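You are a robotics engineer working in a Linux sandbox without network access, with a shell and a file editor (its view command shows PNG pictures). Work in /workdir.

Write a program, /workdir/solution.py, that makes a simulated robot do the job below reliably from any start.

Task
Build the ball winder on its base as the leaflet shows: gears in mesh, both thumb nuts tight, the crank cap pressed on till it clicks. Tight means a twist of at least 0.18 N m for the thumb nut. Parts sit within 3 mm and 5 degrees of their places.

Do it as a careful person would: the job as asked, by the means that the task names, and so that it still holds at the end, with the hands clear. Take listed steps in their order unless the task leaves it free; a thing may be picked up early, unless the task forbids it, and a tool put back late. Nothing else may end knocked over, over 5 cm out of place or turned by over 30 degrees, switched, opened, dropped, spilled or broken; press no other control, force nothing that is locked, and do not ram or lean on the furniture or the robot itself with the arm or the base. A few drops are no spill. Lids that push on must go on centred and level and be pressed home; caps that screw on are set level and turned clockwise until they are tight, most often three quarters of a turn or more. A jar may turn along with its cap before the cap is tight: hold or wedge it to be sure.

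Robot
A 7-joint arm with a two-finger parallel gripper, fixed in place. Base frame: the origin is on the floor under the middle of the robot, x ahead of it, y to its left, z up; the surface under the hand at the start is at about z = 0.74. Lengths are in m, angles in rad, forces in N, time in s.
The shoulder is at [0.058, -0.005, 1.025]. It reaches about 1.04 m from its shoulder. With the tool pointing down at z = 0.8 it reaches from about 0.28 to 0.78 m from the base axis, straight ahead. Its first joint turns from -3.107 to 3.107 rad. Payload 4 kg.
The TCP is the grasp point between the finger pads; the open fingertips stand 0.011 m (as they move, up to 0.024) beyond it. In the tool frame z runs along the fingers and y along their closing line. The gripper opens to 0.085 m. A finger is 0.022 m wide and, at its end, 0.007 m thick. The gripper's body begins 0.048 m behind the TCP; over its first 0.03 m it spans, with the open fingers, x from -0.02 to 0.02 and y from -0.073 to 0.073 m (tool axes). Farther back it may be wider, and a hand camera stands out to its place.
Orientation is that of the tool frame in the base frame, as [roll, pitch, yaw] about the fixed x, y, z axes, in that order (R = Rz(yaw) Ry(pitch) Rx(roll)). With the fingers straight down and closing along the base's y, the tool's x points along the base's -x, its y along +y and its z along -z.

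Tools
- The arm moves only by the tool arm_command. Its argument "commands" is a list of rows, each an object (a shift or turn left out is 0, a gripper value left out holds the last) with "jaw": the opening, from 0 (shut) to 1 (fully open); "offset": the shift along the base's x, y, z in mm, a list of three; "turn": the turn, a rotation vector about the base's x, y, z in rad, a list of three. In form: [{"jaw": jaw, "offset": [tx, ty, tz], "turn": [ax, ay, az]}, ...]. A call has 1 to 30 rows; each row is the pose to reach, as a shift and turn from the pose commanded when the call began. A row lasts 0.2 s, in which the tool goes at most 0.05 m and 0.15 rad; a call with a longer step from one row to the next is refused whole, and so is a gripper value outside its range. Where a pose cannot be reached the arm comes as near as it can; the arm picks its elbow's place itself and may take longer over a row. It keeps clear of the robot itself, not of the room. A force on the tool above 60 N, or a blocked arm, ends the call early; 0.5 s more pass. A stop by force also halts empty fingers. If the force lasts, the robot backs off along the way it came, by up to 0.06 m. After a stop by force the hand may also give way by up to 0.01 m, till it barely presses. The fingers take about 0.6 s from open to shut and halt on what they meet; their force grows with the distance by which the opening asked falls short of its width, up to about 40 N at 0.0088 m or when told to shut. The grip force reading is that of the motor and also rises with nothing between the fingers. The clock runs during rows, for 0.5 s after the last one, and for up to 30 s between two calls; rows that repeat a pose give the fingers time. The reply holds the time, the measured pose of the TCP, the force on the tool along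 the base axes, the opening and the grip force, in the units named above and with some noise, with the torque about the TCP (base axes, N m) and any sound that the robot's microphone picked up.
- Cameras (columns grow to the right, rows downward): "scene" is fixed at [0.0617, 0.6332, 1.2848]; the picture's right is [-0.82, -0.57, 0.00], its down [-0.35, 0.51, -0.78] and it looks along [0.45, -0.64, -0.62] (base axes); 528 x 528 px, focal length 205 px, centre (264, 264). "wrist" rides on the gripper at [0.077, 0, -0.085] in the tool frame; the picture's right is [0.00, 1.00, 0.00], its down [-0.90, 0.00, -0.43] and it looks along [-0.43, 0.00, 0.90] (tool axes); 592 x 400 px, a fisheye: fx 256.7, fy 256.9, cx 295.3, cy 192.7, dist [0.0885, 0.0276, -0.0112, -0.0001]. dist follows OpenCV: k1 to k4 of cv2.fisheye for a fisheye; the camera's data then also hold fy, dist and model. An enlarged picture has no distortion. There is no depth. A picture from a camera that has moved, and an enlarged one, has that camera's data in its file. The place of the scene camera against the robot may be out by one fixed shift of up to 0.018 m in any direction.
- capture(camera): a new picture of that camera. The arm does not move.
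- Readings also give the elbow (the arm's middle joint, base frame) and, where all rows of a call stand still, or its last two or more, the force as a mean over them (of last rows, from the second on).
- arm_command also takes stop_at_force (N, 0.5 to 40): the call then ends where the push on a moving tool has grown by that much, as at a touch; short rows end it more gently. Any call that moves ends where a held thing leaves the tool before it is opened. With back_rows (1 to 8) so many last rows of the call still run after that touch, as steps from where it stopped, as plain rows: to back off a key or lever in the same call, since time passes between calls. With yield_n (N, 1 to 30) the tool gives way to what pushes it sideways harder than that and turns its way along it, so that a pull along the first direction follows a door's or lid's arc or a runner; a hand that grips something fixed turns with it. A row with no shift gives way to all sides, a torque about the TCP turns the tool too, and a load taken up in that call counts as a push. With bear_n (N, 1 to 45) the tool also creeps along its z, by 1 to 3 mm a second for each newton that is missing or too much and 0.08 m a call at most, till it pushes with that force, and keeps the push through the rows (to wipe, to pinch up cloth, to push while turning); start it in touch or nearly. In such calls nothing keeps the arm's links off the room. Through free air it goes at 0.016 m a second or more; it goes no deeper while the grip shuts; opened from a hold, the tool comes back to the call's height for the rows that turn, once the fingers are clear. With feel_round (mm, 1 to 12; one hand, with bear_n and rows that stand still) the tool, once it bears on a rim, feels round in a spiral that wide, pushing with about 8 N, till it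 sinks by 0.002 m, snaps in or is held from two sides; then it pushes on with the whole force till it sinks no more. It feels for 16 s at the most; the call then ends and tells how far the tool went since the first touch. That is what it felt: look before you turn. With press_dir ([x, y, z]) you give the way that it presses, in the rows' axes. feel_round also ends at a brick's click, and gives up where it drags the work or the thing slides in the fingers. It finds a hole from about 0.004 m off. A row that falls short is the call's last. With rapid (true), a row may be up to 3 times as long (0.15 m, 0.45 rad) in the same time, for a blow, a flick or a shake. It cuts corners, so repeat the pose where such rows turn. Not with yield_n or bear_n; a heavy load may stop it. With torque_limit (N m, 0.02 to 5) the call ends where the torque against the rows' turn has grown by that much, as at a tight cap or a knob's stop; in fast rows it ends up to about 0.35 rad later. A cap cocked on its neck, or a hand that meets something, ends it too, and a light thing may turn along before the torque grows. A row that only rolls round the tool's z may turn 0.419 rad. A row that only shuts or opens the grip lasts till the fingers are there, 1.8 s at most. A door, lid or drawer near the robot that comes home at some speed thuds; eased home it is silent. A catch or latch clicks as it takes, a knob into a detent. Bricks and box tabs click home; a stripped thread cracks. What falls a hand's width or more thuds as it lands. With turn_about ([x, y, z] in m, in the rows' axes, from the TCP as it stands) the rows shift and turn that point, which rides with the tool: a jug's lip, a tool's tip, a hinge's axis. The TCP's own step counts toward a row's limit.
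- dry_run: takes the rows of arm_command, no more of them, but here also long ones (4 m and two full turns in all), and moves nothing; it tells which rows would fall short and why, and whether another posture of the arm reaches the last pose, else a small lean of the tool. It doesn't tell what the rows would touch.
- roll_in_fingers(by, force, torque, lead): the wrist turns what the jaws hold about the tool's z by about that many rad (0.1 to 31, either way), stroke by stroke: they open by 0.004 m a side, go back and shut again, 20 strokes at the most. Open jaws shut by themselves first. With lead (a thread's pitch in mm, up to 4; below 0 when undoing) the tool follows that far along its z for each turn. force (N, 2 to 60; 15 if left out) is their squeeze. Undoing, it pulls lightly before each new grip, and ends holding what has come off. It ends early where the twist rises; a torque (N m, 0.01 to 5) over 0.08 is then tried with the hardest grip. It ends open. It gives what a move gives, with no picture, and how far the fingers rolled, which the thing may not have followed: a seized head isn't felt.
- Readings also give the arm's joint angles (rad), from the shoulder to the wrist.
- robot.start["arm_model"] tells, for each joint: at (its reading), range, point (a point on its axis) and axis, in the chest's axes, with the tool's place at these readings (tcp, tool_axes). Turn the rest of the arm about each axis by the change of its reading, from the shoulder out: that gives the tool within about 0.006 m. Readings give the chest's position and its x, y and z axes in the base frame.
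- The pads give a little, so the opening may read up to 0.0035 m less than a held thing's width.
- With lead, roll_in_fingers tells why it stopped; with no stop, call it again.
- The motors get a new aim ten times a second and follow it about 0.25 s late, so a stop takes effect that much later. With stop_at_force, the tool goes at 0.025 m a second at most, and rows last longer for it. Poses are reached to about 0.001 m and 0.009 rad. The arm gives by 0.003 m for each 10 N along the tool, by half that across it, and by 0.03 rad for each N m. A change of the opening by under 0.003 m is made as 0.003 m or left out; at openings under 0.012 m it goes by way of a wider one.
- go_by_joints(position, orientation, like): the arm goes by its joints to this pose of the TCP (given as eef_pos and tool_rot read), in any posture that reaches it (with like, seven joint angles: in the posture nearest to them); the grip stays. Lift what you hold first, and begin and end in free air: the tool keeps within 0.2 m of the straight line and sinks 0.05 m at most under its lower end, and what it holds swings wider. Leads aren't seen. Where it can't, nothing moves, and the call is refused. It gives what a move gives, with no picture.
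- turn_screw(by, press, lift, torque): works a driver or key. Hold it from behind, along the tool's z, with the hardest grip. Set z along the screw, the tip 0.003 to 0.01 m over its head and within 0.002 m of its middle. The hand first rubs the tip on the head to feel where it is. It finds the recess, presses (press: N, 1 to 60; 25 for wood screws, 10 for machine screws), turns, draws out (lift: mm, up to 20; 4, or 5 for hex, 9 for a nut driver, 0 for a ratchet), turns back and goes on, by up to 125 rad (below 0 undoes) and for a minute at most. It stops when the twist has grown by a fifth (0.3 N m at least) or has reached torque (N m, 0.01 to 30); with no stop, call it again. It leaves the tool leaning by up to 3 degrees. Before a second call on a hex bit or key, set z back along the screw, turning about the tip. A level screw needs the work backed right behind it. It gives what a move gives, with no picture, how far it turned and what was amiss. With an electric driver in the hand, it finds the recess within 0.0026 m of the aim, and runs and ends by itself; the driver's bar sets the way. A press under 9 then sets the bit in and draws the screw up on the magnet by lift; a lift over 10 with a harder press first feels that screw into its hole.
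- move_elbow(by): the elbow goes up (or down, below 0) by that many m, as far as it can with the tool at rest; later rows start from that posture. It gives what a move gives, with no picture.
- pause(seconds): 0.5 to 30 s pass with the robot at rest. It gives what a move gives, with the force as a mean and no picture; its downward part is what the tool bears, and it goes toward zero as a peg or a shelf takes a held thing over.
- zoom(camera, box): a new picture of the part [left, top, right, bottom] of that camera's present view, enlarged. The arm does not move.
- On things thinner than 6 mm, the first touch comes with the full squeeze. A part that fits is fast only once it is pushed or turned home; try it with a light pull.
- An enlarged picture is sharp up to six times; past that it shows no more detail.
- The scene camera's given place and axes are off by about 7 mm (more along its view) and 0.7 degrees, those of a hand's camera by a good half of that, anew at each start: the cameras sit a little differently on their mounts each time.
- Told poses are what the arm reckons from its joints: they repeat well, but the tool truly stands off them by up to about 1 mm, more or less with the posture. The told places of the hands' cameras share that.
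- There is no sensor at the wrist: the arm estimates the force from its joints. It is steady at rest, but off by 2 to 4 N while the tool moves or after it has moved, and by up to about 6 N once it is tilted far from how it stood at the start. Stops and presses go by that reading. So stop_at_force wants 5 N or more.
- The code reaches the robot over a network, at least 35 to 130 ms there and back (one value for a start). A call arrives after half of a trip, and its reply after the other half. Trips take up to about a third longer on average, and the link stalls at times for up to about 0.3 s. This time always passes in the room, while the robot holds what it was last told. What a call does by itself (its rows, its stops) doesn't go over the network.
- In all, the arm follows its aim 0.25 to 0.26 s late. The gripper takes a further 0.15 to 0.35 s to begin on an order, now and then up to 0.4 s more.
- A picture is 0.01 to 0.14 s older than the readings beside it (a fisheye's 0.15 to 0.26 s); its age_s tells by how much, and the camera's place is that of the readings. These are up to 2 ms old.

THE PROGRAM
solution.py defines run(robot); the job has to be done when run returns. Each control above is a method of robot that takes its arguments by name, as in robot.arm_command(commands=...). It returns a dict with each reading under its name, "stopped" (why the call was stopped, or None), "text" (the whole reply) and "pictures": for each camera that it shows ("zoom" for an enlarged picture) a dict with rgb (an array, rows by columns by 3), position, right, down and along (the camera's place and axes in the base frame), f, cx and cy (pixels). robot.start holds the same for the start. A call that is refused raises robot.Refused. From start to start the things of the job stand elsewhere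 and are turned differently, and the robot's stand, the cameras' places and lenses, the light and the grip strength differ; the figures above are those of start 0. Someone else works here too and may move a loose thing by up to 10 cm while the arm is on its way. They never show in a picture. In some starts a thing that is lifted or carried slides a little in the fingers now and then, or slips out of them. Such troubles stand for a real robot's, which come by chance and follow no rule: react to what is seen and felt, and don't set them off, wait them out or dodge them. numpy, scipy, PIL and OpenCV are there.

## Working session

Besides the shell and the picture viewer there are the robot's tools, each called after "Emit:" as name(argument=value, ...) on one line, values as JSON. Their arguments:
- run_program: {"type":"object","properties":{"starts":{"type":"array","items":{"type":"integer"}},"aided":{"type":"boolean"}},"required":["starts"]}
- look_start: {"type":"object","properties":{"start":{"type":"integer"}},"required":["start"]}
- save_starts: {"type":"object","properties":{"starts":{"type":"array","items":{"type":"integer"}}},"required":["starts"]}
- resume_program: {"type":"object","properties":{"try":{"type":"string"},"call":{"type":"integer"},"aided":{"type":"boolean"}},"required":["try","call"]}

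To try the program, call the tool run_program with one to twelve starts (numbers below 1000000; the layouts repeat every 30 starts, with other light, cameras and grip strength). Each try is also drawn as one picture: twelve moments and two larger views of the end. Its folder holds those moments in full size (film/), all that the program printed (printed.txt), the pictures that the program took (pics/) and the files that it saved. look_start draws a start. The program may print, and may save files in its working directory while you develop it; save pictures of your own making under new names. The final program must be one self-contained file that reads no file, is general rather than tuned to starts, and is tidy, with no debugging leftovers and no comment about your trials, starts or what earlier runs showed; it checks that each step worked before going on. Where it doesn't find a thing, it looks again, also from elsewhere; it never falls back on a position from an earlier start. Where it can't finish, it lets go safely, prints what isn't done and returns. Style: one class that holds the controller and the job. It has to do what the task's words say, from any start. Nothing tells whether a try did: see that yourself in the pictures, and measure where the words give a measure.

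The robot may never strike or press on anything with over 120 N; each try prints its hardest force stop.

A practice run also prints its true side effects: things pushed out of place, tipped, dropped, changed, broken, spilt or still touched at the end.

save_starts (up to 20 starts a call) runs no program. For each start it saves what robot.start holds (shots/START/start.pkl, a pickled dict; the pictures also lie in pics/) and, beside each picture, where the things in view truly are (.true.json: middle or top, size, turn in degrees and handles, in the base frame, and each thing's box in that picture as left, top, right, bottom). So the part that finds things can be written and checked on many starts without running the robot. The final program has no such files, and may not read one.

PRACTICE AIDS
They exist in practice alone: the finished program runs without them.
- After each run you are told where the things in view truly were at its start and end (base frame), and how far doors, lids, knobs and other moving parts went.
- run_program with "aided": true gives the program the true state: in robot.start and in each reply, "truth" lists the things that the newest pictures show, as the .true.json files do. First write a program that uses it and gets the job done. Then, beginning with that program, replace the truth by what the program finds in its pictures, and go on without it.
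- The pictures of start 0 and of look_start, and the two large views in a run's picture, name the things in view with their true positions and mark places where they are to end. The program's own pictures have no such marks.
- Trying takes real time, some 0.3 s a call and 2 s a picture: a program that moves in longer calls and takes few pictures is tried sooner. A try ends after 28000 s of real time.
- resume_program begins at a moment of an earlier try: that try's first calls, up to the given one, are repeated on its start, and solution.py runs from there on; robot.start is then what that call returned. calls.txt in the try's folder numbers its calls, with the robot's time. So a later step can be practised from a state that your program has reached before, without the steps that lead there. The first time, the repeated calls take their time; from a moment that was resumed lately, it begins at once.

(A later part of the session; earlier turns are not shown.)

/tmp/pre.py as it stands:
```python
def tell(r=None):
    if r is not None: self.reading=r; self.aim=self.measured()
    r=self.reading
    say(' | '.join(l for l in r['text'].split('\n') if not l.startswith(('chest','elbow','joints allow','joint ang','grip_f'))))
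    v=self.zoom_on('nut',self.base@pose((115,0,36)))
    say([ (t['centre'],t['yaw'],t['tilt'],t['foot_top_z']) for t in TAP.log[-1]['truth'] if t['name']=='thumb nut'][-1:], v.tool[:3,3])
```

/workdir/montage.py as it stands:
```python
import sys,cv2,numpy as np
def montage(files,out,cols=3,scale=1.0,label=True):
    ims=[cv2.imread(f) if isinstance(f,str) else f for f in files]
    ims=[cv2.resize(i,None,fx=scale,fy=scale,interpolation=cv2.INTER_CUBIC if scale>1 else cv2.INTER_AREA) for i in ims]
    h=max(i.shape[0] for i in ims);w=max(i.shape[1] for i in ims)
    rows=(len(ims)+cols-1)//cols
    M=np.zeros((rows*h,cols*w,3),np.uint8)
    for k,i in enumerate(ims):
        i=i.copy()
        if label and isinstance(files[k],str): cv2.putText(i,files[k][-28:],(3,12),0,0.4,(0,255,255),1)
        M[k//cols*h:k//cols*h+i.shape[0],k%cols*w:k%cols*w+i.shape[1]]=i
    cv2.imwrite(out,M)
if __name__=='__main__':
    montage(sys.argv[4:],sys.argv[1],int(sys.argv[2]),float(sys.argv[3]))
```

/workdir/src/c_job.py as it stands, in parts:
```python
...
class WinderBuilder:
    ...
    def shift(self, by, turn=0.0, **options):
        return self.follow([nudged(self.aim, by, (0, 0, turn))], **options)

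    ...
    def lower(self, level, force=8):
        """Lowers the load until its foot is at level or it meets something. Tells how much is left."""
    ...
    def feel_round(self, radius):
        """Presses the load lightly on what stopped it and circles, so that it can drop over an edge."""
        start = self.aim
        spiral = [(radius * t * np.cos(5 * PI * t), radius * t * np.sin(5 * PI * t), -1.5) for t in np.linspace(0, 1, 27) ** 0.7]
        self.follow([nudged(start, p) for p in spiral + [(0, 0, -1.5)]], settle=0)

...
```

```bash
cd /workdir && cat src/c_job.py
```

```text
# ---------------------------------------------------------------- the job

class WinderBuilder:
    def __init__(self, robot):
        self.robot = robot
        self.reading = robot.start
        self.lens = lens_of(robot.start["pictures"]["wrist"])
        self.mount = TOLD_MOUNT
        self.aim = make_view(robot.start["pictures"]["wrist"], self.mount, FULL_OPENING).tool
        self.base = None
        self.fixed, self.loose, self.mistakes, self.taken_from = [], [], [], []
        self.mounted = {}
        self.load = None

    # ------------------------------------------------------------ moving

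    def measured(self):
        turn = Rotation.from_euler("xyz", self.reading["tool_rot"]).as_rotvec()
        return pose(1000 * np.asarray(self.reading["eef_pos"]), turn)

    def opening(self):
        return 1000 * self.reading["gripper_width"]

    def follow(self, path, opening=None, step=40.0, settle=2, **options):
        """Moves the tool through the poses of path. Tells whether it got to the end."""
        poses = [T for A, B in zip([self.aim] + path, path) for T in between(A, B, step)] + path[-1:] * settle
        while poses:
            count = 30 if max(norm(turn_between(self.aim, T)) for T in poses[:30]) < 2.9 else 20
            part, poses = poses[:count], poses[count:]
            jaw = {} if opening is None else {"jaw": float(np.clip(opening / FULL_OPENING, 0, 1))}
            rows = [{"offset": (T[:3, 3] - self.aim[:3, 3]).tolist(), "turn": turn_between(self.aim, T).tolist(), **jaw}
                    for T in part]
            self.reading = self.robot.arm_command(commands=rows, **options)
            self.aim, got = part[-1], self.measured()
            if self.reading["stopped"] or norm(got[:3, 3] - self.aim[:3, 3]) > 12:
                self.aim = got
                return False
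        return True

    def polar(self):
        """The tool's polar figures, with the roll counted the way the last joint is wound."""
        figures, joint = to_polar(self.aim), self.reading["joint angles"][-1]
        if abs(figures[3]) > ROLL_LIMIT:
            figures[3] = joint + wrap(figures[3] - joint)
        return figures

    def go(self, path, opening=None, **options):
        """Follows a path through free air."""
        if not self.follow(path, opening, **options):
            raise RuntimeError(f"the arm stopped on its way: {self.reading['stopped']}")

    def straighten_elbow(self, slack):
        """Brings the elbow up if the upper arm has rolled by more than slack, which keeps the joints off their ends."""
        if abs(self.reading["joint angles"][2]) > slack:
            self.reading = self.robot.move_elbow(by=0.2)
            self.aim = self.measured()
            say('elbow', self.reading["joint angles"])

    def set_jaws(self, opening):
        self.follow([self.aim], opening)

    def shift(self, by, turn=0.0, **options):
        return self.follow([nudged(self.aim, by, (0, 0, turn))], **options)

    def gaps(self, T, opening, things):
        """How far the hand at T, with its load, stays from each thing nearby and from the table."""
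        solids = hand_solids(opening)
        gaps = [lowest_point(solids, T) - TABLE]
        for thing in things:
            points = apply(inv(T) @ thing.pose, SHAPES[thing.kind].skin)
            points = points[(abs(points[:, 0]) < 150) & (abs(points[:, 1]) < 100) & (points[:, 2] < 60)]
            if len(points):
                gaps.append(gap_to(solids, points).min())
        return np.array(gaps)

    def travel(self, target, opening=None):
        """Goes up, over everything on the table, and down to the target."""
        a, b = self.polar(), to_polar(target)
        below = 30 if self.load is None else max(30, self.load.hold[2, 3] + 12)
        things, width = self.fixed + self.loose, max(self.opening(), opening or 0)
        for rise, inner in ((0, 900), (0, 560), (40, 900), (40, 520), (90, 520), (160, 440), (220, 400)):
            top = max(TABLE + CLEAR_HEIGHT + below + rise, min(a[2], b[2]))
            corners = [np.array([min(f[0], r), f[1], max(f[2], top), *f[3:]]) for f, r in ((a, 999), (a, inner), (b, inner), (b, 999))]
            over = [T for f, g in zip(corners, corners[1:]) if norm(g - f) > 1e-3 for T in swing(f, g)]
            if all(self.gaps(T, width, things).min() > 12 and self.load_gap(T, things) > 8 for T in over[:-1]):
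                break
        up = swing(a, corners[0]) + [within_reach(from_polar(*corners[0]))] if corners[0][2] > a[2] + 1 else []
        down = over[-1:] + swing(corners[-1], b) if corners[-1][2] > b[2] + 1 else []
        self.go(up + over + down or [target], opening)

    def load_gap(self, T, things):
        if self.load is None:
            return np.inf
        frame = inv(T @ self.load.hold)
        return min(gap_to(SHAPES[self.load.kind].solids, apply(frame @ t.pose, SHAPES[t.kind].skin[::3])).min() for t in things)

    def rise(self, by, opening=None):
        self.go([within_reach(T) for T in between(self.aim, nudged(self.aim, by * UP), 20)], opening)

    # ------------------------------------------------------------ looking

    def view_of(self, picture):
        view = make_view(picture, self.mount, self.opening())
        self.aim = nudged(self.aim, 0.5 * (view.tool - self.aim)[:3, 3], 0.5 * turn_between(self.aim, view.tool))
        return view

    def capture(self):
        return self.view_of(self.robot.capture(camera="wrist")["pictures"]["wrist"])

    def zoom(self, points, least=100):
        """An enlarged picture of the points."""
        pixels = to_pixels(self.lens, apply(inv(self.aim @ self.mount), points))
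        low, high = np.clip([pixels.min(axis=0), pixels.max(axis=0)], 0, (592, 400))
        half = int(np.clip((high - low).max() / 2 + 10, least / 2, 190))
        u, v = np.clip((low + high) / 2, half, (592 - half, 400 - half)).astype(int).tolist()
        return self.view_of(self.robot.zoom(camera="wrist", box=[u - half, v - half, u + half, v + half])["pictures"]["zoom"])

    def zoom_on(self, kind, T):
        return self.zoom(apply(T, SHAPES[kind].skin))

    def blockers(self, view, T, things):
        """What may hide a part at T: the fingers and the things near it."""
        near = [t for t in things if SHAPES[t.kind].solids and norm(t.pose[:2, 3] - T[:2, 3]) < 160]
        return [(finger_solids(view.opening) + PALM, view.tool, 0.8)] + [(SHAPES[t.kind].solids, t.pose, -0.3) for t in near]

    def look_down(self, radius, bearing):
        """A picture from high above; further out, the hand is higher and leans outward."""
        height, tilt = np.interp(radius, (420, 660), (225, 255)), np.interp(radius, (420, 660), (8, 20))
        self.go(swing(self.polar(), np.array([radius, bearing, TABLE + height, 0, tilt * DEG, 0])), FULL_OPENING)
        self.straighten_elbow(0.25)
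        return self.capture()

    def calibrate(self, guess):
        """Measures the base from several sides, which also tells how the camera sits on the hand."""
        views, bases = [], []
        for x, height, roll in ((0, 220, 0), (90, 135, 45), (-90, 135, 135), (0, 220, 145), (90, 135, -135), (-90, 135, -45)):
            radius, bearing = to_polar(guess @ pose((x, 0, 0)))[:2]
            self.go(swing(self.polar(), np.array([radius, bearing, TABLE + height, roll * DEG, 0, 0])))
            view = self.zoom_on("base", guess)
            turns = np.arange(-2, 2.1) if bases else np.add.outer((0, 180), np.arange(-5, 5.1)).ravel()
            fingers = [(finger_solids(view.opening), view.tool, 5)]
            share, T = locate(view, "base", turned(guess, turns * DEG), grid(1.0, (24, 0, 0), (0, 24, 0)),
                              [3, 3, 3, 0.005, 0.005, 0.02], fingers)
            if not bases:
                if share < 0.6:
                    return False
                guess = upright((*T[:2, 3], TABLE + BASE_HEIGHT), yaw_of(T))
            views.append(view)
            bases.append(T)
        share, self.mount, self.base = fit_mount(views, bases)
        say('mount', share, self.mount[:3, 3] - TOLD_MOUNT[:3, 3], 1000 * turn_between(TOLD_MOUNT, self.mount), self.base[:3, 3], yaw_of(self.base))
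        self.rise(120)
        return share > 0.6

    def find_base(self):
        stance = [pose((0, 0, TABLE + BASE_HEIGHT))]
        for bearing in (0, -45, 45, -90, 90, -20, 20):
            view = self.look_down(500, bearing * DEG)
            for score, guess in find_outlines(view, sort_colours(view), "base", stance, 36)[:1]:
                if score > 0.7 and self.calibrate(guess):
                    self.fixed.append(Record(kind="base", pose=self.base))
                    return
        raise RuntimeError("the base was not found")

    def find_leaflet(self):
        """The leaflet stands behind the base; the hand has to keep clear of it."""
        guess = self.base @ pose((0, 190, -BASE_HEIGHT))
        for radius in (660, 600, 540):
            view = self.look_down(radius, to_polar(self.base)[1])
            score, T = search_edges(view, "leaflet", turned(guess, np.arange(-10, 10.1) * DEG), grid(2.5, (90, 0, 0), (0, 70, 0)), [])
            if score > 0.4:
                self.fixed.append(Record(kind="leaflet", pose=T))
                self.note(view)
                return

    def survey(self, variant=0):
        """Looks over the whole table from two arcs; each variant from other places."""
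        middle = to_polar(self.base)[1] + (0, 14, -14)[variant % 3] * DEG
        near, far = ((410, 660), (470, 700), (380, 600))[variant % 3]
        self.rise(max(TABLE + 200 - self.aim[2, 3], 0))
        for radius, offset in ((far, 0), (far, 33), (near, 36), (near, 0), (near, -36), (far, -33))[0 if self.mounted or variant else 1:]:
            self.note(self.look_down(radius, middle + offset * DEG))
        say('map', [(t.kind, t.pose[:2, 3].round().tolist(), round(t.score, 2)) for t in self.loose])

    def note(self, view):
        """Brings the list of loose parts up to date with what a view shows."""
        wanted = [kind for kind, pin, _ in STEPS if (kind, pin) not in self.mounted]
        found, bare = find_parts(view, self.fixed, wanted)
        for thing in found:
            thing.score *= 0.6 ** sum(kind == thing.kind and norm(p - thing.pose[:2, 3]) < 15 for kind, p in self.mistakes)
        kept = []
        for old in self.loose:
            cover = stencil(view, SHAPES[old.kind].painted, old.pose)
            if cover.sum() < 12 or bare[cover].mean() < 0.75:
                old.score *= 0.99
                kept.append(old)
        self.loose = []
        for thing in sorted(kept + found, key=lambda t: -t.score - t.sure):
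            room = sum(map(wanted.count, alike(thing.kind))) - sum(t.kind in alike(thing.kind) for t in self.loose)
            if room > 0 and not any(overlap(thing, other) for other in self.loose):
                self.loose.append(thing)

    def examine(self, thing):
        """Measures a loose part from close by, which also tells a spacer from the cap."""
        view = self.zoom_on(thing.kind, thing.pose)
        blockers = self.blockers(view, thing.pose, [t for t in self.fixed + self.loose if t is not thing])
        fits = []
        for kind in alike(thing.kind):
            poses = turned(thing.pose, np.multiply(TURNS_TO_TRY.get(kind, [0]), DEG))
            fits.append((*locate(view, kind, poses, grid(0.4, (12, 0, 0), (0, 12, 0)), [2, 2, 0, 0, 0, 0.1], blockers), kind))
        share, T, kind = max(fits, key=lambda f: f[0])
        say('examine', kind, [round(f[0], 2) for f in fits], T[:3, 3], round(yaw_of(T) / DEG, 1), 'moved', (T - thing.pose)[:2, 3])
        if share < 0.35:
            self.mistakes.append((thing.kind, thing.pose[:2, 3]))
            self.loose.remove(thing)
            return False
        thing.kind, thing.pose, thing.sure = kind, T, True
        return True

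    # ------------------------------------------------------------ planning grips

    def goals(self, kind, pin, height):
        """The poses in which a part may sit in its place, the leaflet's own first."""
        x, y = PINS[pin][:2] if pin else (0, 0)
        seat = self.base @ pose((x, y, height))
        if kind == "plate":
            return [seat]
        if kind == "guide":
            return turned(seat, (PI / 2, -PI / 2))
        if kind == "large":
            return turned(seat, np.arange(4) * PI / 2)
        if kind == "crank":
            square = wrap(yaw_of(self.mounted["large", "large"].pose) - yaw_of(seat), PI / 2)
            return turned(seat, [square - PI / 2])
        if kind in TEETH:
            driver = AXLES[AXLES.index(kind) - 1]
            phase = yaw_of(self.mounted[driver, driver].pose) - yaw_of(seat) - PI
            pitch = 2 * PI / TEETH[kind]
            first = pitch / 2 - wrap(phase, 2 * PI / TEETH[driver]) * TEETH[driver] / TEETH[kind]
            return turned(seat, first + pitch * np.arange(TEETH[kind]))
        return turned(seat, np.arange(24) * PI / 12)

    def crowding(self, T, opening, things):
        """A cost that grows as the hand comes near things on its way down to T; infinite where it would touch."""
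        if not reachable(T):
            return np.inf
        gaps = self.gaps(T, opening, things)
        if gaps.min() < 1.2 or self.gaps(within_reach(nudged(T, 45 * UP)), opening, things).min() < 2:
            return np.inf
        return (np.maximum(9 - gaps, 0) ** 2).sum() + 2 * to_polar(T)[3] ** 2

    def best_goal(self, kind, grip, goals, things):
        costs = [self.crowding(goal @ grip, GRIPS[kind][0] + 10, things) for goal in goals]
        return min(costs), goals[int(np.argmin(costs))]

    def grips(self, thing, stances):
        """The ways to take a part as it lies, best first: (cost, pose of the tool in the part's frame, opening)."""
        kind, others = thing.kind, [t for t in self.fixed + self.loose if t is not thing]
        headings = (0, PI) if kind in ("plate", "crank") else np.arange(24) * PI / 12
        options = []
        for heading, (tilt, cant, aside) in product(headings, stances):
            grip = grip_pose(kind, heading, tilt * DEG, cant * DEG, aside)
            awkward = tilt * (0.5 + abs(to_polar(thing.pose @ grip)[3])) + 4 * abs(cant) + 5 * abs(aside)
            for spare in (12, 6):
                opening = GRIPS[kind][0] + spare
                cost = self.crowding(thing.pose @ grip, opening, others) + awkward + 3 * (12 - spare)
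                if cost < np.inf and gap_to(hand_solids(opening), apply(inv(grip), SHAPES[kind].skin)).min() > 0.8:
                    options.append((cost + 40 * (kind == "crank" and heading == 0), grip, opening))
        return sorted(options, key=lambda o: o[0])

    def plan_grip(self, thing, goals):
        """A grip with which a part can go straight to its place, or else one to fetch it nearer."""
        others = [t for t in self.fixed + self.loose if t is not thing]
        direct = []
        for cost, grip, opening in self.grips(thing, MOUNTING.get(thing.kind, STRAIGHT)):
            if direct and cost > min(d[0] for d in direct) or len(direct) > 2 and len(goals) > 2:
                break
            direct.append((cost + self.best_goal(thing.kind, grip, goals, others)[0], grip, opening))
        for options, straight in ((direct, True), (None, False)):
            options = self.grips(thing, FETCHING) if options is None else options
            for cost, grip, opening in sorted(options, key=lambda o: o[0])[:1]:
                if cost < np.inf:
                    return Record(grip=grip, opening=opening, direct=straight)
        raise RuntimeError(f"there is no room to grip the {thing.kind}")

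    # ------------------------------------------------------------ taking and putting

    def hover_over(self, thing, plan):
        T = thing.pose @ plan.grip
        return within_reach(nudged(T, (TABLE + CLEAR_HEIGHT + 30 - T[2, 3]) * UP))

    def approach(self, kind, goals):
        """Brings the hand over a loose part of this kind, with the part measured and a grip planned."""
        for attempt in range(10):
            options = [t for t in self.loose if t.kind == kind or t.kind in alike(kind) and not t.sure]
            if not options:
                self.survey(attempt)
                continue
            thing = min(options, key=lambda t: (t.kind != kind, to_polar(t.pose)[0]))
            self.travel(self.hover_over(thing, self.plan_grip(thing, goals)), FULL_OPENING)
            self.note(self.capture())
            seen = [t for t in self.loose if t.kind in alike(kind) and norm((t.pose - thing.pose)[:2, 3]) < 25]
            if seen and self.examine(seen[0]) and seen[0].kind == kind:
                return seen[0], self.plan_grip(seen[0], goals)
        raise RuntimeError(f"no {kind} was found")

    def take(self, thing, plan):
        kind, target = thing.kind, thing.pose @ plan.grip
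        say('take', kind, to_polar(target) / [1, DEG, 1, DEG, DEG, DEG], plan.opening, plan.direct)
        self.travel(self.hover_over(thing, plan), plan.opening)
        clear = max(TABLE + SHAPES[kind].height + 40 - target[2, 3], 30)
        self.go([within_reach(T) for T in between(nudged(target, (self.aim[2, 3] - target[2, 3]) * UP), nudged(target, clear * UP), 30)], settle=0)
        if not self.follow([target], stop_at_force=8):
            raise RuntimeError(f"the fingers met something at the {kind}")
        self.set_jaws(0)
        say('width', self.opening(), self.reading['grip_force'])
        if not -5 < self.opening() - GRIPS[kind][0] < 2:
            raise RuntimeError(f"the fingers did not close on the {kind}")
        self.loose.remove(thing)
        self.taken_from.append(thing.pose[:2, 3])
        view = self.zoom_on(kind, thing.pose)
        blockers = self.blockers(view, thing.pose, [])
        turns = np.arange(-5, 5.1) * DEG if SHAPES[kind].period else [0]
        share, T = locate(view, kind, turned(thing.pose, turns), grid(0.2, (2.5, 0, 0), (0, 2.5, 0)), [1, 1, 0.3, 0, 0, 0.05], blockers)
        self.load = Record(kind=kind, hold=inv(view.tool) @ T, share=share, width=self.opening())
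        say('held', round(share, 2), self.load.hold[:3, 3], 'planned', inv(plan.grip)[:3, 3], 'turn', turn_between(inv(plan.grip), self.load.hold) / DEG)
        if kind == "plate":
            self.fixed.append(Record(kind="rest", pose=thing.pose @ pose((0, 0, -REST_HEIGHT))))

    def check_load(self):
        """Looks at the part in the hand and corrects how it is held."""
        load = self.load
        if self.opening() < load.width - 4:
            raise RuntimeError(f"the {load.kind} has left the fingers")
        view = self.zoom_on(load.kind, self.aim @ load.hold)
        prior, axes = view.tool @ load.hold, view.tool[:3, :3]
        blockers = self.blockers(view, prior, [])
        spin = 0.02 * bool(SHAPES[load.kind].period)
        share, T = fit_edges(view, load.kind, prior, [0.5, 0.5, 0, 0, 0, spin], blockers)
        pads = apply(view.tool, (0, 0, fingertip(load.width) - 8))
        poses = [pose(pads) @ pose(turn=axes[:, 1] * a) @ pose(-pads) @ prior for a in np.arange(-16, 17, 2) * DEG]
        _, slid = search_edges(view, load.kind, poses, grid(0.4, 6 * axes[:, 0], 10 * axes[:, 2]), blockers)
        slid_share, slid = fit_edges(view, load.kind, slid, [2, 0.5, 3, 0.01, 0.05, spin], blockers, axes)
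        say('load', round(load.share, 2), round(share, 2), axes.T @ (T - prior)[:3, 3], round(turn_between(prior, T)[2] / DEG, 1), '| free', round(slid_share, 2), axes.T @ (slid - prior)[:3, 3], axes.T @ turn_between(prior, slid) / DEG)
        if share < load.share - 0.15 and slid_share > share + 0.1:
            T, load.share = slid, slid_share
        load.hold = inv(view.tool) @ T
        return view

    def foot_height(self):
        return (self.measured() @ self.load.hold)[2, 3]

    def bring_over(self, goal, clearance):
        """Holds the load square over a goal, clearance above it."""
        above = nudged(goal, clearance * UP)
        if norm((self.aim @ self.load.hold - above)[:3, 3]) > 8:
            self.travel(above @ inv(self.load.hold))
        for _ in range(3):
            view = self.check_load()
            wanted = above @ inv(self.load.hold)
            shift, turn = (wanted - view.tool)[:3, 3], turn_between(view.tool, wanted)
            say('align', shift, turn * 1000)
            if self.load.kind != 'x':
                sh, B = locate(view, "base", [self.base], grid(0.2, (1.5, 0, 0), (0, 1.5, 0)), [0.5, 0.5, 0, 0, 0, 0], self.blockers(view, goal, self.fixed[2:]) + [(SHAPES[self.load.kind].solids, view.tool @ self.load.hold, 1)])
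                say('pin', round(sh, 2), view.tool[:3, :3].T @ (B - self.base)[:3, 3])
            if norm(shift[:2]) < 0.35 and norm(turn) < 0.006:
                break
            self.go([nudged(self.aim, shift, turn)])
            if norm(shift[:2]) < 1 and norm(turn) < 0.012:
                break

    def lower(self, level, force=8):
        """Lowers the load until its foot is at level or it meets something. Tells how much is left."""
        start = self.aim
        self.shift((level - 1.2 - self.foot_height()) * UP, stop_at_force=force, step=1.6, settle=0)
        self.aim = nudged(start, (self.aim - start)[2, 3] * UP)
        left = self.foot_height() - level
        say('lower', round(left, 1), self.reading['wrist_force'], (self.reading['stopped'] or '')[:30])
        if self.opening() < self.load.width - 4:
            raise RuntimeError(f"the {self.load.kind} has left the fingers")
        return left

    def let_go(self, rise):
        self.set_jaws(self.load.width + 12)
        self.load = None
        self.rise(rise)

    def free_spot(self, kind, grip):
        """A pose on the bare table, between the places where things stood, that the hand reaches from straight above."""
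        things, spots = self.fixed + self.loose, []
        points = np.vstack([apply(t.pose, SHAPES[t.kind].skin[::4])[:, :2] for t in things])
        sides = ConvexHull(np.vstack([points, self.taken_from])).equations
        for radius, bearing in product(range(400, 691, 20), to_polar(self.base)[1] + np.arange(-50, 51, 2) * DEG):
            p = from_polar(radius, bearing, TABLE, 0)[:3, 3]
            if (sides @ (*p[:2], 1)).max() < -10:
                spots.append((min(norm(points - p[:2], axis=1).min(), 75) - 0.06 * norm(p - self.aim[:3, 3]), p))
        for _, p in sorted(spots, key=lambda s: -s[0])[:40]:
            options = turned(pose(p), np.arange(24) * PI / 12)
            options = [T for T in options if kind != "crank" or abs(to_polar(T @ grip_pose(kind, PI))[3]) < 2]
            cost, spot = self.best_goal(kind, grip, options, things)
            if cost < np.inf:
                return spot
        raise RuntimeError(f"there is no room to put the {kind} down")

    def put_down(self):
        kind = self.load.kind
        spot = self.free_spot(kind, inv(self.load.hold))
        self.bring_over(spot, 20)
        self.lower(spot[2, 3], 6)
        self.let_go(SHAPES[kind].height + 10)
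        self.loose.append(Record(kind=kind, pose=spot, score=1.0, sure=True))

    def feel_round(self, radius):
        """Presses the load lightly on what stopped it and circles, so that it can drop over an edge."""
        start = self.aim
        spiral = [(radius * t * np.cos(5 * PI * t), radius * t * np.sin(5 * PI * t), -1.5) for t in np.linspace(0, 1, 27) ** 0.7]
        self.follow([nudged(start, p) for p in spiral + [(0, 0, -1.5)]], settle=0)

    def twist(self, angle):
        """Lifts the load a little and turns it about its own axis."""
        part = self.aim @ self.load.hold
        self.go([nudged(self.aim, 2.5 * UP), nudged(part, 2.5 * UP, (0, 0, angle)) @ inv(self.load.hold)], settle=1)

    def seat(self, goal, entry):
        """Lowers the load onto its pin; entry is how far above the goal it meets the pin."""
        kind = self.load.kind
        self.bring_over(goal, entry + 4)
        for attempt in range(12):
            left = self.lower(goal[2, 3], 6 if attempt < 2 else 10)
            if left < 1.5:
                return
            if kind == "cone" and left < 17 and attempt != 6:
                self.twist(18 * DEG)
            elif kind in TEETH and left < 10:
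                self.twist((-1) ** attempt * (attempt + 1) * 0.2 * 2 * PI / TEETH[kind])
            elif attempt % 2 == 0:
                self.feel_round(1.2 + 0.2 * attempt)
            else:
                self.shift(4 * UP)
                self.bring_over(goal, left + 4)
        raise RuntimeError(f"the {kind} does not go home")

    def confirm(self, kind, pin, goal):
        """Looks whether a part that was let go sits in its place."""
        view = self.zoom_on(kind, goal)
        blockers = self.blockers(view, goal, self.fixed)
        turns = np.arange(-5, 5.1) * DEG if SHAPES[kind].period else [0]
        share, T = locate(view, kind, turned(goal, turns), grid(0.4, (0, 0, 10)), [0.3, 0.3, 1, 0.003, 0.003, 0.05], blockers)
        say('confirm', kind, round(share, 2), (T - goal)[:3, 3], round(turn_between(goal, T)[2] / DEG, 1))
        thing = Record(kind=kind, pose=upright(goal[:3, 3], yaw_of(T)))
        self.fixed.append(thing)
        self.mounted[kind, pin] = thing

    def fit_part(self, kind, pin, height):
        goals = self.goals(kind, pin, height)
        for _ in range(3):
            thing, plan = self.approach(kind, goals)
            self.take(thing, plan)
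            if plan.direct:
                break
            self.put_down()
        _, goal = self.best_goal(kind, inv(self.load.hold), goals, self.fixed + self.loose)
        say('goal', to_polar(goal @ inv(self.load.hold)) / [1, DEG, 1, DEG, DEG, DEG])
        entry = PINS[pin or "large"][2] - height
        if kind == "nut":
            self.bring_over(goal, entry + 5)
            self.lower(goal[2, 3])
            raise SystemExit
        self.seat(goal, entry)
        goal = upright(goal[:3, 3], yaw_of(self.aim @ self.load.hold))
        self.let_go(max(SHAPES[kind].height - GRIPS[kind][1], entry) + 15)
        self.confirm(kind, pin, goal)

    def build(self):
        if self.base is None:
            self.find_base()
            self.find_leaflet()
            self.survey()
        for step in STEPS[len(self.mounted):]:
            say('==', *step)
            self.fit_part(*step)


def run(robot):
    WinderBuilder(robot).build()
```

```bash
cd /workdir && cat src/z_dev.py mk.sh mkres.py dev.py /tmp/pre.py; ls runs
```

```text
import pickle as _pickle, time as _time, traceback as _tb
np.set_printoptions(precision=2, suppress=True, linewidth=200)
_run = run
NOTES = {}


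def say(*a):
    print(f'[{TAP.n}]', *[round(x, 3) if isinstance(x, float) else x for x in a], file=_OUT, flush=True)
    import sys
    me = sys._getframe(1).f_locals.get('self')
    if me is not None:
        NOTES.update(mount=me.mount, base=me.base)
        NOTES[TAP.n] = _pickle.dumps({k: v for k, v in vars(me).items() if k not in ('robot', 'reading')} | {'reading': {k: v for k, v in me.reading.items() if k != 'pictures'}})


_OUT = open('say.txt', 'w')


class _Tap:
    def __init__(s, robot):
        s._r, s.start, s.Refused, s.log, s.n = robot, robot.start, robot.Refused, [], 0
        s.last = robot.start

    def __getattr__(s, name):
        def call(**kw):
            r = getattr(s._r, name)(**kw)
            s.n += 1
            if 'eef_pos' in r: s.last = r
            rec = {k: v for k, v in r.items() if k != 'pictures'}
            rec.update(name=name, kw=kw, n=s.n, opening=1000 * s.last['gripper_width'], pictures=r.get('pictures'))
            s.log.append(rec)
            return r
        return call


def run(robot):
    tap = _Tap(robot)
    globals()['TAP'] = tap
    t0 = _time.process_time()
    try:
        if 'RESUME' in globals():
            import base64
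            w = WinderBuilder.__new__(WinderBuilder)
            vars(w).update(_pickle.loads(base64.b64decode(RESUME)), robot=tap)
            tap.last = w.reading
            exec(RESUME_CODE, globals() | {'self': w})
        else:
            _run(tap)
    except SystemExit:
        pass
    except Exception:
        print(_tb.format_exc())
    print('cpu', round(_time.process_time() - t0), 'calls', tap.n, 'time', tap.last.get('time'))
    for rec in tap.log:
        for p in (rec['pictures'] or {}).values():
            p['rgb'] = cv2.imencode('.png', p['rgb'])[1]
    _pickle.dump((tap.log, globals().get('NOTES')), open('log.pkl', 'wb'))
#!/bin/sh
cd /workdir; cat src/a_geometry.py src/b_vision.py src/c_job.py > solution.py
[ "$1" = final ] || cat src/z_dev.py >> solution.py
python -c "import ast;ast.parse(open('/workdir/solution.py').read())" && wc -l solution.py
import sys,pickle,base64,os
run,n=sys.argv[1],int(sys.argv[2]); code=sys.stdin.read() if len(sys.argv)>3 else 'self.build()'
os.system('/workdir/mk.sh')
notes=pickle.load(open(f'/workdir/runs/{run}/log.pkl','rb'))[1]
open('/workdir/solution.py','a').write(f"RESUME={base64.b64encode(notes[n])!r}\nRESUME_CODE={code!r}\n")
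import pickle,json,glob,os,time
exec(open('/workdir/src/a_geometry.py').read()+open('/workdir/src/b_vision.py').read())
from montage import montage
np.set_printoptions(precision=2,suppress=True,linewidth=200)
TRUE={'large gear':'large','middle gear':'middle','small gear':'small','bridge plate':'plate','spacer':'spacer','crank':'crank','winding cone':'cone','yarn guide':'guide','thumb nut':'nut','crank cap':'cap','leaflet':'leaflet'}
def bgr(v): return cv2.cvtColor(v.rgb.astype(np.uint8),cv2.COLOR_RGB2BGR)
def truth(s):
    T={}
    for c in('scene','wrist'):
        for x in json.load(open(f'/workdir/shots/{s}/pics/000_{c}.true.json'))['things']:
            if x['name'] in TRUE: T[(TRUE[x['name']],tuple(x['centre']))]=x
    return [(k[0],np.array(k[1])*1000,x['yaw']) for k,x in T.items()]
def load(run):
    log,notes=pickle.load(open(f'/workdir/runs/{run}/log.pkl','rb'))
    for r in log:
        for p in (r['pictures'] or {}).values(): p['rgb']=cv2.imdecode(p['rgb'],1)
    return log,notes
def vw(r,mount): return make_view(list(r['pictures'].values())[0],mount,r['opening'])
def truths(log):
    T={}
    for r in log:
        t=r.get('truth') or []
        if isinstance(t,dict): t=[x for v in t.values() if isinstance(v,list) for x in v]
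        for x in t:
            if x['name'] in TRUE: T[(TRUE[x['name']],tuple(x['centre']))]=x
    return [(k[0],np.array(k[1])*1000,x['yaw']) for k,x in T.items()]
def draw(im,v,kind,T,col=(0,255,255),blockers=[]):
    e=visible_edges(v,kind,T,blockers)
    for p in project(v,apply(T,e[:,:3])): cv2.circle(im,(int(p[0]*8+0.5),int(p[1]*8+0.5)),4,col,-1,shift=3)
    return im
def state(notes,n):
    k=max(k for k in notes if isinstance(k,int) and k<=n); return Record(**pickle.loads(notes[k]))
def blockers_of(v,T,things):
    near=[t for t in things if SHAPES[t.kind].solids and norm(t.pose[:2,3]-T[:2,3])<160]
    return [(finger_solids(v.opening)+PALM,v.tool,0.8)]+[(SHAPES[t.kind].solids,t.pose,-0.3) for t in near]
def show(run,calls,cols=4,scale=0.6,gain=1.0):
    log,n=load(run); ims=[]
    for c in calls:
        v=vw(log[c-1],n['mount']); im=np.clip(bgr(v)*gain,0,255).astype(np.uint8); s=state(n,c)
        if s.load is not None: draw(im,v,s.load.kind,v.tool@s.load.hold,blockers=blockers_of(v,v.tool,[]))
        cv2.putText(im,str(c),(4,24),0,0.8,(0,255,255),2); ims.append(im)
    montage(ims,'/tmp/m.png',cols,scale)
def tell(r=None):
    if r is not None: self.reading=r; self.aim=self.measured()
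    r=self.reading
    say(' | '.join(l for l in r['text'].split('\n') if not l.startswith(('chest','elbow','joints allow','joint ang','grip_f'))))
    v=self.zoom_on('nut',self.base@pose((115,0,36)))
    say([ (t['centre'],t['yaw'],t['tilt'],t['foot_top_z']) for t in TAP.log[-1]['truth'] if t['name']=='thumb nut'][-1:], v.tool[:3,3])
002_start0
004_start0
005_start0
006_start0
007_start0
007_start30
008_start0
009_start0
009_start12
009_start2
010_start1
010_start12
010_start13
010_start19
010_start2
010_start26
010_start3
010_start6
010_start8
010_start9
011_start0
012_start0
013_start0
014_start0
015_start0
```

View /workdir/start0/pics/000_scene.png

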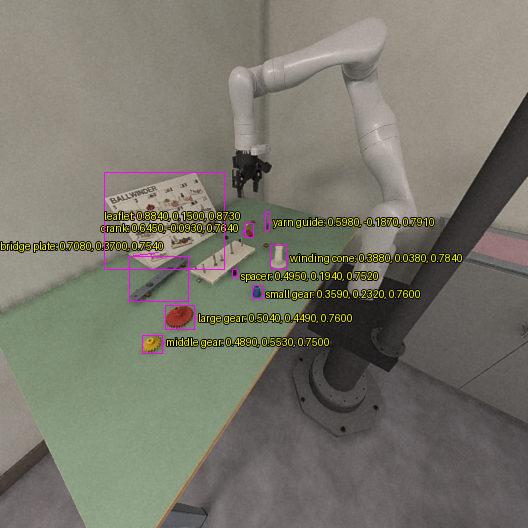

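```bash
cd /workdir; ls runs/015_start0 runs/013_start0 pics; cat runs/013_start0/say.txt | tail -40; cat runs/015_start0/say.txt; cat shots/0/pics/000_scene.true.json | head -60
```

```text
pics:

runs/013_start0:
calls.txt
film
film.png
log.pkl
pics
printed.txt
say.txt
solution.py

runs/015_start0:
calls.txt
film
film.png
log.pkl
pics
printed.txt
say.txt
solution.py
[0] == spacer left 0
[3] examine spacer [0.89, 0.48] [618.1    5.21 740.  ] -0.0 moved [-0.2  -2.91]
[3] take spacer [558.1    0.07 769.41 -90.07   0.    -0.  ] 24 True
[7] width 17.9 40.1
[8] held 0.89 [-4.06  0.33 29.02] planned [-4.5  -0.   29.41] turn [-0.01  0.18 -0.03]
[8] goal [591.77  26.88 784.99   3.12  -0.18   0.01]
[10] load 0.89 0.87 [ 0.05 -0.   -0.  ] -0.0 | free 0.88 [ 0.14  0.   -0.14] [ 0.02 -0.1  -0.  ]
[10] align [-0.19  0.28  0.05] [2.02 2.59 3.19]
[10] pin 0.88 [-0.68  0.7   0.  ]
[11] lower 26.9 [1.8, -0.3, 0.4] stopped in row 16: the force o
[13] lower 0.4 [0.5, 0.3, 2.7] 
[16] confirm spacer 0.33 [-0.03 -0.02 -1.06] -0.0
[16] == plate None 24
[19] examine plate [0.97] [707.98 369.57 752.  ] -79.4 moved [-1.77 -3.06]
[19] take plate [743.94  29.24 770.85  71.36  16.    -0.  ] 52 True
[23] width 40.0 39.1
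[24] held 0.95 [ 0.47  0.18 20.09] planned [ 0.82  0.   19.84] turn [ 0.25  0.02 -0.01]
[24] goal [543.67  15.39 799.16  74.64  15.98  -0.25]
[26] load 0.95 0.87 [0.15 0.01 0.04] -0.0 | free 0.88 [ 0.39  0.05 -0.28] [-0.   -0.11  0.01]
[26] align [ 0.18 -0.18  0.66] [ 0.8  -0.72 -2.97]
[26] pin 0.89 [-0.56  0.2  -0.16]
[27] lower 0.4 [2.5, 0.1, 3.8] 
[30] confirm plate 0.91 [ 0.37 -0.03  0.04] 0.2
[30] == nut right 29
[33] examine nut [0.57] [502.06 -40.67 740.  ] -0.0 moved [-0.86 -0.52]
[33] take nut [443.93  -5.26 767.06   5.26  -0.     0.  ] 37.6 True
[37] width 26.0 39.7
[38] held 0.34 [-0.3   0.24 27.01] planned [ 0.   -0.   27.06] turn [ 0.14 -0.23  0.28]
[38] goal [525.83   3.88 811.99  11.44   0.23  -0.14]
[40] load 0.34 0.42 [-0.06  0.04 -0.  ] -0.0 | free 0.45 [0.15 0.06 0.19] [-0.04  1.97 -0.  ]
[40] align [ 0.29 -0.13 -0.5 ] [-3.4   1.77 -1.44]
[40] pin 0.0 [0. 0. 0.]
[41] lower 13.3 [1.5, -0.1, 0.4] stopped in row 8: the force on
[1] time: 287.9 | eef_pos: [0.5845, 0.0354, 0.8236] | tool_rot: [3.14, -0.002, 0.269] | wrist_force: [-1.1, -1.6, 0.3] | moment: [-0.03, 0.12, 0.09] | gripper_width: 0.026
[2] [([0.585, 0.036, 0.804], -166.0, 0, [0.796, 0.811])] [583.82  35.37 823.45]
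[3] lower 7.8 [-1.8, -1.0, 1.4] stopped in row 6: the force on
[3] time: 289.7 | eef_pos: [0.5842, 0.0349, 0.8198] | tool_rot: [3.14, -0.003, 0.267] | wrist_force: [-1.8, -1.0, 1.4] | moment: [-0.17, 0.05, 0.1] | gripper_width: 0.026 | stopped in row 6: the force on the tool changed by as much as was asked; the commanded pose now lies on the row's line, as far along as the tool got
[4] [([0.585, 0.035, 0.8], -166.0, 0, [0.792, 0.807])] [583.75  34.74 819.43]
[5] time: 290.9 | eef_pos: [0.5842, 0.0348, 0.8198] | tool_rot: [3.14, -0.003, 0.267] | wrist_force: [-2.4, -1.1, 3.0] | mean force: [-2.38, -1.09, 3.0] | moment: [-0.19, 0.08, 0.1] | gripper_width: 0.026
[6] [([0.585, 0.035, 0.8], -166.0, 0, [0.792, 0.807])] [583.76  34.74 819.42]
[7] time: 293.4 | eef_pos: [0.5844, 0.0356, 0.8198] | tool_rot: [3.138, -0.002, -0.731] | wrist_force: [-2.3, -0.7, 2.6] | mean force: [-2.25, -0.65, 2.57] | moment: [-0.16, 0.02, 0.22] | gripper_width: 0.026
[8] [([0.585, 0.035, 0.8], 137.0, 0, [0.792, 0.807])] [583.87  35.43 819.46]
[9] time: 295.8 | eef_pos: [0.5852, 0.0357, 0.8197] | tool_rot: [3.14, -0.002, -1.738] | wrist_force: [0.0, -0.9, 0.7] | mean force: [-0.11, -0.91, 0.67] | moment: [0.11, 0.0, 0.15] | gripper_width: 0.026
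[10] [([0.585, 0.035, 0.8], 79.0, 0, [0.792, 0.807])] [584.63  35.61 819.37]
[11] time: 297.0 | eef_pos: [0.5852, 0.0357, 0.8197] | tool_rot: [3.14, -0.002, -1.737] | wrist_force: [1.9, -0.6, -9.8] | mean force: [2.25, -0.67, -8.48] | moment: [0.11, -0.07, 0.15] | gripper_width: 0.026
[12] [([0.585, 0.035, 0.8], 79.0, 0, [0.792, 0.807])] [584.62  35.63 819.37]
{"time_s": 0.0, "things": [{"name": "large gear", "centre": [0.504, 0.449, 0.76], "size": [0.084, 0.084, 0.041], "yaw": -165.0, "tilt": 0, "foot_top_z": [0.74, 0.781], "box": [165, 305, 194, 329]}, {"name": "middle gear", "centre": [0.489, 0.553, 0.75], "size": [0.049, 0.049, 0.021], "yaw": 160.0, "tilt": 0, "foot_top_z": [0.74, 0.761], "box": [142, 335, 162, 353]}, {"name": "small gear", "centre": [0.359, 0.232, 0.76], "size": [0.034, 0.034, 0.041], "yaw": 38.0, "tilt": 0, "foot_top_z": [0.74, 0.781], "box": [252, 285, 262, 298]}, {"name": "bridge plate", "centre": [0.708, 0.37, 0.754], "size": [0.256, 0.04, 0.005], "yaw": -79.0, "tilt": 0, "foot_top_z": [0.752, 0.757], "box": [129, 256, 188, 301]}, {"name": "spacer", "centre": [0.619, 0.005, 0.752], "size": [0.018, 0.018, 0.024], "yaw": 91.0, "tilt": 0, "foot_top_z": [0.74, 0.764]}, {"name": "spacer", "centre": [0.495, 0.194, 0.752], "size": [0.018, 0.018, 0.024], "yaw": 163.0, "tilt": 0, "foot_top_z": [0.74, 0.764], "box": [232, 269, 237, 276]}, {"name": "crank", "centre": [0.645, -0.093, 0.764], "size": [0.067, 0.027, 0.048], "yaw": -35.0, "tilt": 0, "foot_top_z": [0.74, 0.788], "box": [245, 223, 253, 237]}, {"name": "winding cone", "centre": [0.388, 0.038, 0.784], "size": [0.068, 0.068, 0.088], "yaw": 52.0, "tilt": 0, "foot_top_z": [0.74, 0.828], "box": [270, 245, 286, 269]}, {"name": "yarn guide", "centre": [0.598, -0.187, 0.791], "size": [0.02, 0.02, 0.101],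 "yaw": -72.0, "tilt": 0, "foot_top_z": [0.74, 0.841], "box": [265, 211, 269, 230]}, {"name": "thumb nut", "centre": [0.697, -0.198, 0.747], "size": [0.026, 0.026, 0.015], "yaw": 111.0, "tilt": 0, "foot_top_z": [0.74, 0.755]}, {"name": "thumb nut", "centre": [0.503, -0.04, 0.747], "size": [0.026, 0.026, 0.015], "yaw": 179.0, "tilt": 0, "foot_top_z": [0.74, 0.755]}, {"name": "crank cap", "centre": [0.708, 0.01, 0.748], "size": [0.02, 0.02, 0.016], "yaw": 44.0, "tilt": 0, "foot_top_z": [0.74, 0.756]}, {"name": "leaflet", "centre": [0.884, 0.15, 0.873], "size": [0.42, 0.193, 0.265], "yaw": -90.0, "tilt": 0, "foot_top_z": [0.74, 1.005], "box": [104, 172, 224, 269]}]}
```

```bash
cd /workdir; ls runs/002_start0/pics runs/004_start0/pics runs/005_start0/pics | head -80; ls /tmp/*.png | head -50
```

```text
runs/002_start0/pics:
000_scene.json
000_scene.png
000_wrist.json
000_wrist.png

runs/004_start0/pics:
000_scene.json
000_scene.png
000_wrist.json
000_wrist.png
002_wrist.json
002_wrist.png
003_zoom.json
003_zoom.png
004_zoom.json
004_zoom.png
005_zoom.json
005_zoom.png
006_zoom.json
006_zoom.png
007_zoom.json
007_zoom.png

runs/005_start0/pics:
000_scene.json
000_scene.png
000_wrist.json
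000_wrist.png
002_wrist.json
002_wrist.png
003_zoom.json
003_zoom.png
004_zoom.json
004_zoom.png
005_zoom.json
005_zoom.png
006_zoom.json
006_zoom.png
007_zoom.json
007_zoom.png
008_zoom.json
008_zoom.png
011_wrist.json
011_wrist.png
012_zoom.json
012_zoom.png
013_zoom.json
013_zoom.png
014_zoom.json
014_zoom.png
015_zoom.json
015_zoom.png
016_zoom.json
016_zoom.png
/tmp/m.png
/tmp/m2.png
```

```bash
cd /workdir; python -c "
import cv2,glob
from montage import montage
fs=sorted(glob.glob('runs/004_start0/pics/00[2-7]*.png'))
montage([cv2.imread(f) for f in fs],'/tmp/m.png',3,1.0)
print([cv2.imread(f).shape for f in fs])"
```

```text
[(400, 592, 3), (592, 592, 3), (592, 592, 3), (592, 592, 3), (592, 592, 3), (592, 592, 3)]
```

View /tmp/m.png

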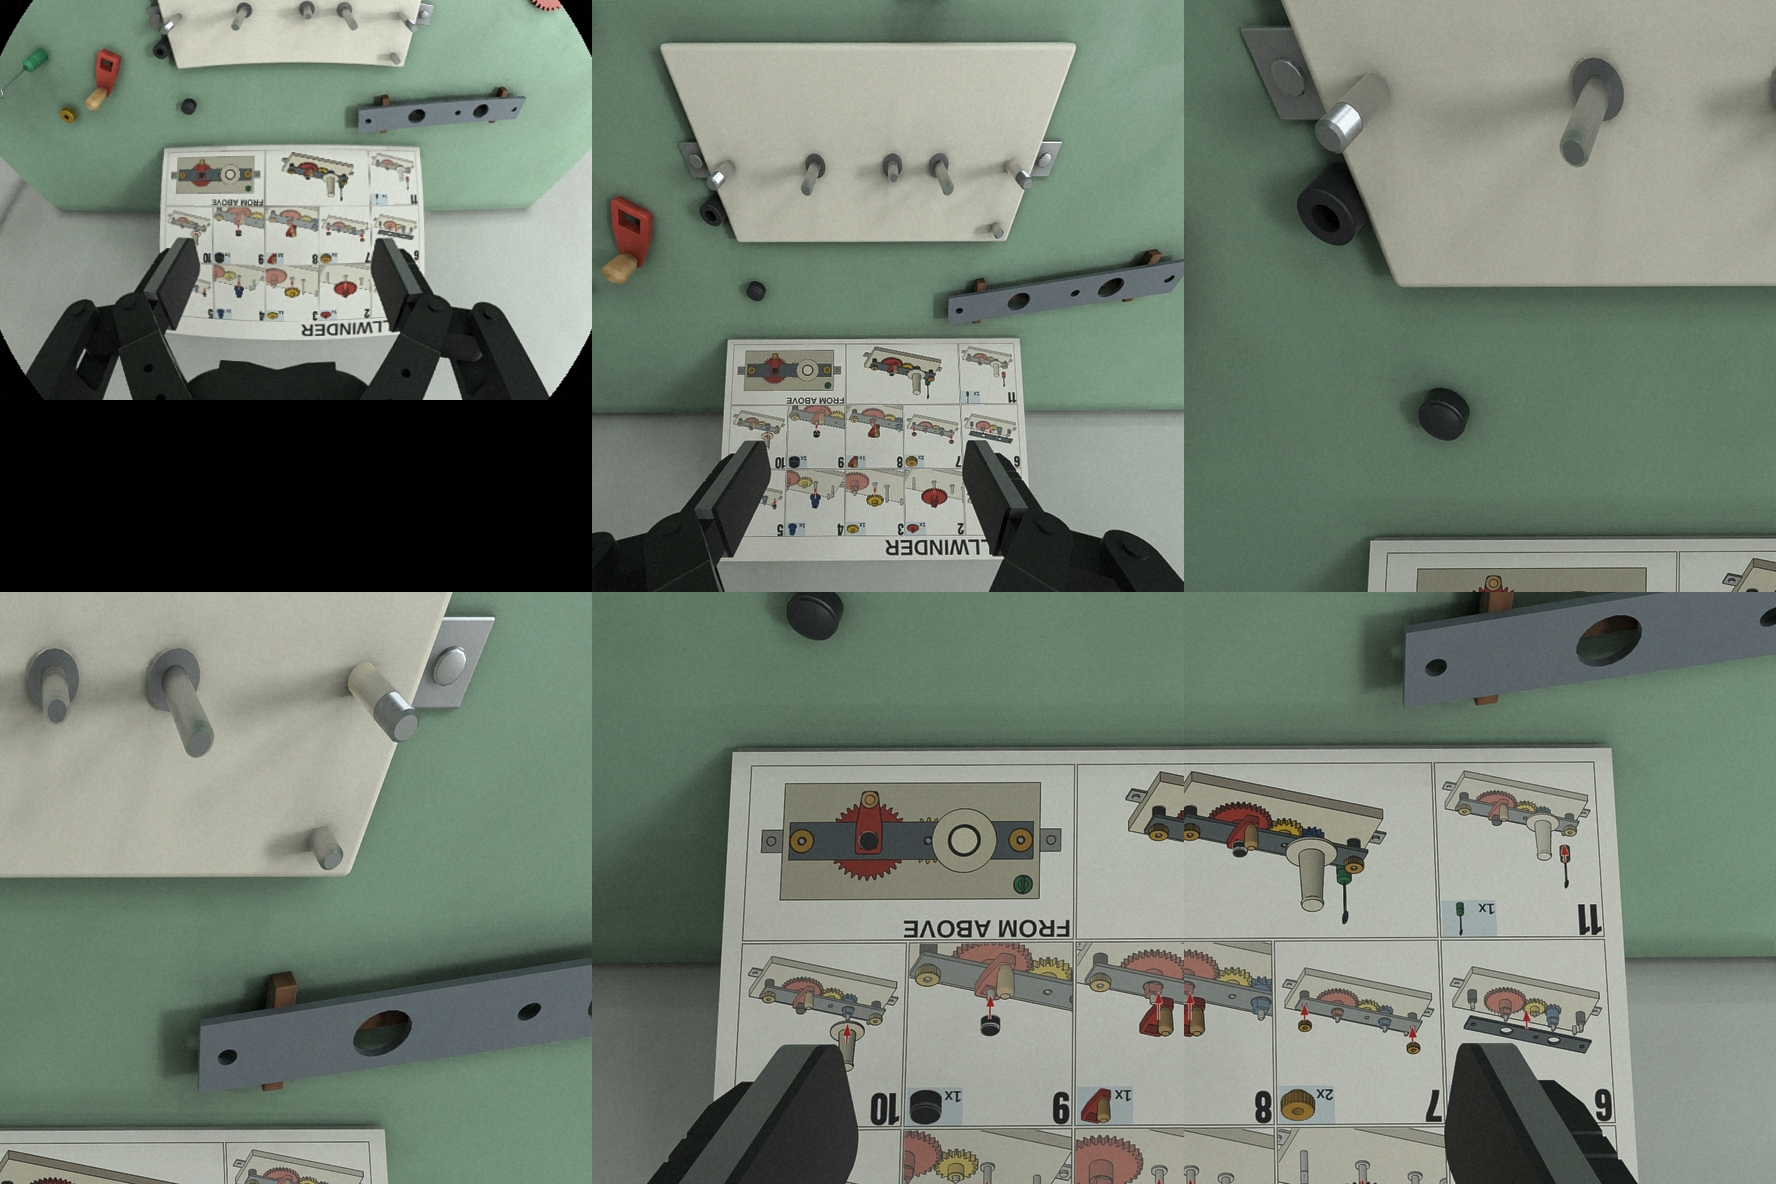

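```bash
cd /workdir; (cat /tmp/pre.py; cat <<'EOF'
self.feel_round(1.5)
self.lower(785, 6)
tell()
self.shift((0,0,-0.5), -2.0)
tell()
for k in range(5):
    tell(self.robot.roll_in_fingers(by=12.56, force=15, torque=0.3, lead=1.25))
    if self.reading['stopped']: break
EOF
) | python mkres.py 013_start0 41 code
```

```text
1284 solution.py
```

Emit:
resume_program(try="013_start0", call=154, aided=true)

```text
start 0: the program ran to its end; ended at 470 s after 11 calls; force stops 0; side effects: none; picture: runs/016_start0/film.png
truly, at the start (base frame, m): large gear middle [0.504, 0.449, 0.76], turned -165.0 degrees; middle gear middle [0.489, 0.553, 0.75], turned 160.0 degrees; small gear middle [0.359, 0.232, 0.76], turned 38.0 degrees; bridge plate middle [0.708, 0.37, 0.754], turned -79.0 degrees; spacer middle [0.619, 0.005, 0.752], turned 91.0 degrees; spacer middle [0.495, 0.194, 0.752], turned 163.0 degrees; crank middle [0.645, -0.093, 0.764], turned -35.0 degrees; winding cone middle [0.388, 0.038, 0.784], turned 52.0 degrees; yarn guide middle [0.598, -0.187, 0.791], turned -72.0 degrees; thumb nut middle [0.697, -0.198, 0.747], turned 111.0 degrees; thumb nut middle [0.503, -0.04, 0.747], turned 179.0 degrees; crank cap middle [0.708, 0.01, 0.748], turned 44.0 degrees; leaflet middle [0.884, 0.15, 0.873], turned -90.0 degrees
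truly, at the end (base frame, m): large gear middle [0.585, 0.105, 0.778], turned 180.0 degrees; middle gear middle [0.585, 0.168, 0.768], turned -179.0 degrees; small gear middle [0.585, 0.206, 0.778], turned 88.0 degrees; bridge plate middle [0.585, 0.151, 0.782], turned -90.0 degrees; spacer middle [0.585, 0.035, 0.768], turned -146.0 degrees; crank middle [0.645, -0.093, 0.764], turned -35.0 degrees; winding cone middle [0.388, 0.038, 0.784], turned 52.0 degrees; yarn guide middle [0.598, -0.187, 0.791], turned -72.0 degrees; thumb nut middle [0.697, -0.198, 0.747], turned 111.0 degrees; thumb nut middle [0.585, 0.035, 0.792], turned 178.0 degrees; crank cap middle [0.708, 0.01, 0.748], turned 44.0 degrees; leaflet middle [0.884, 0.15, 0.873], turned -90.0 degrees; plate rest middle [0.708, 0.37, 0.746], turned -79.0 degrees
cpu 0 calls 11 time 469.9
```

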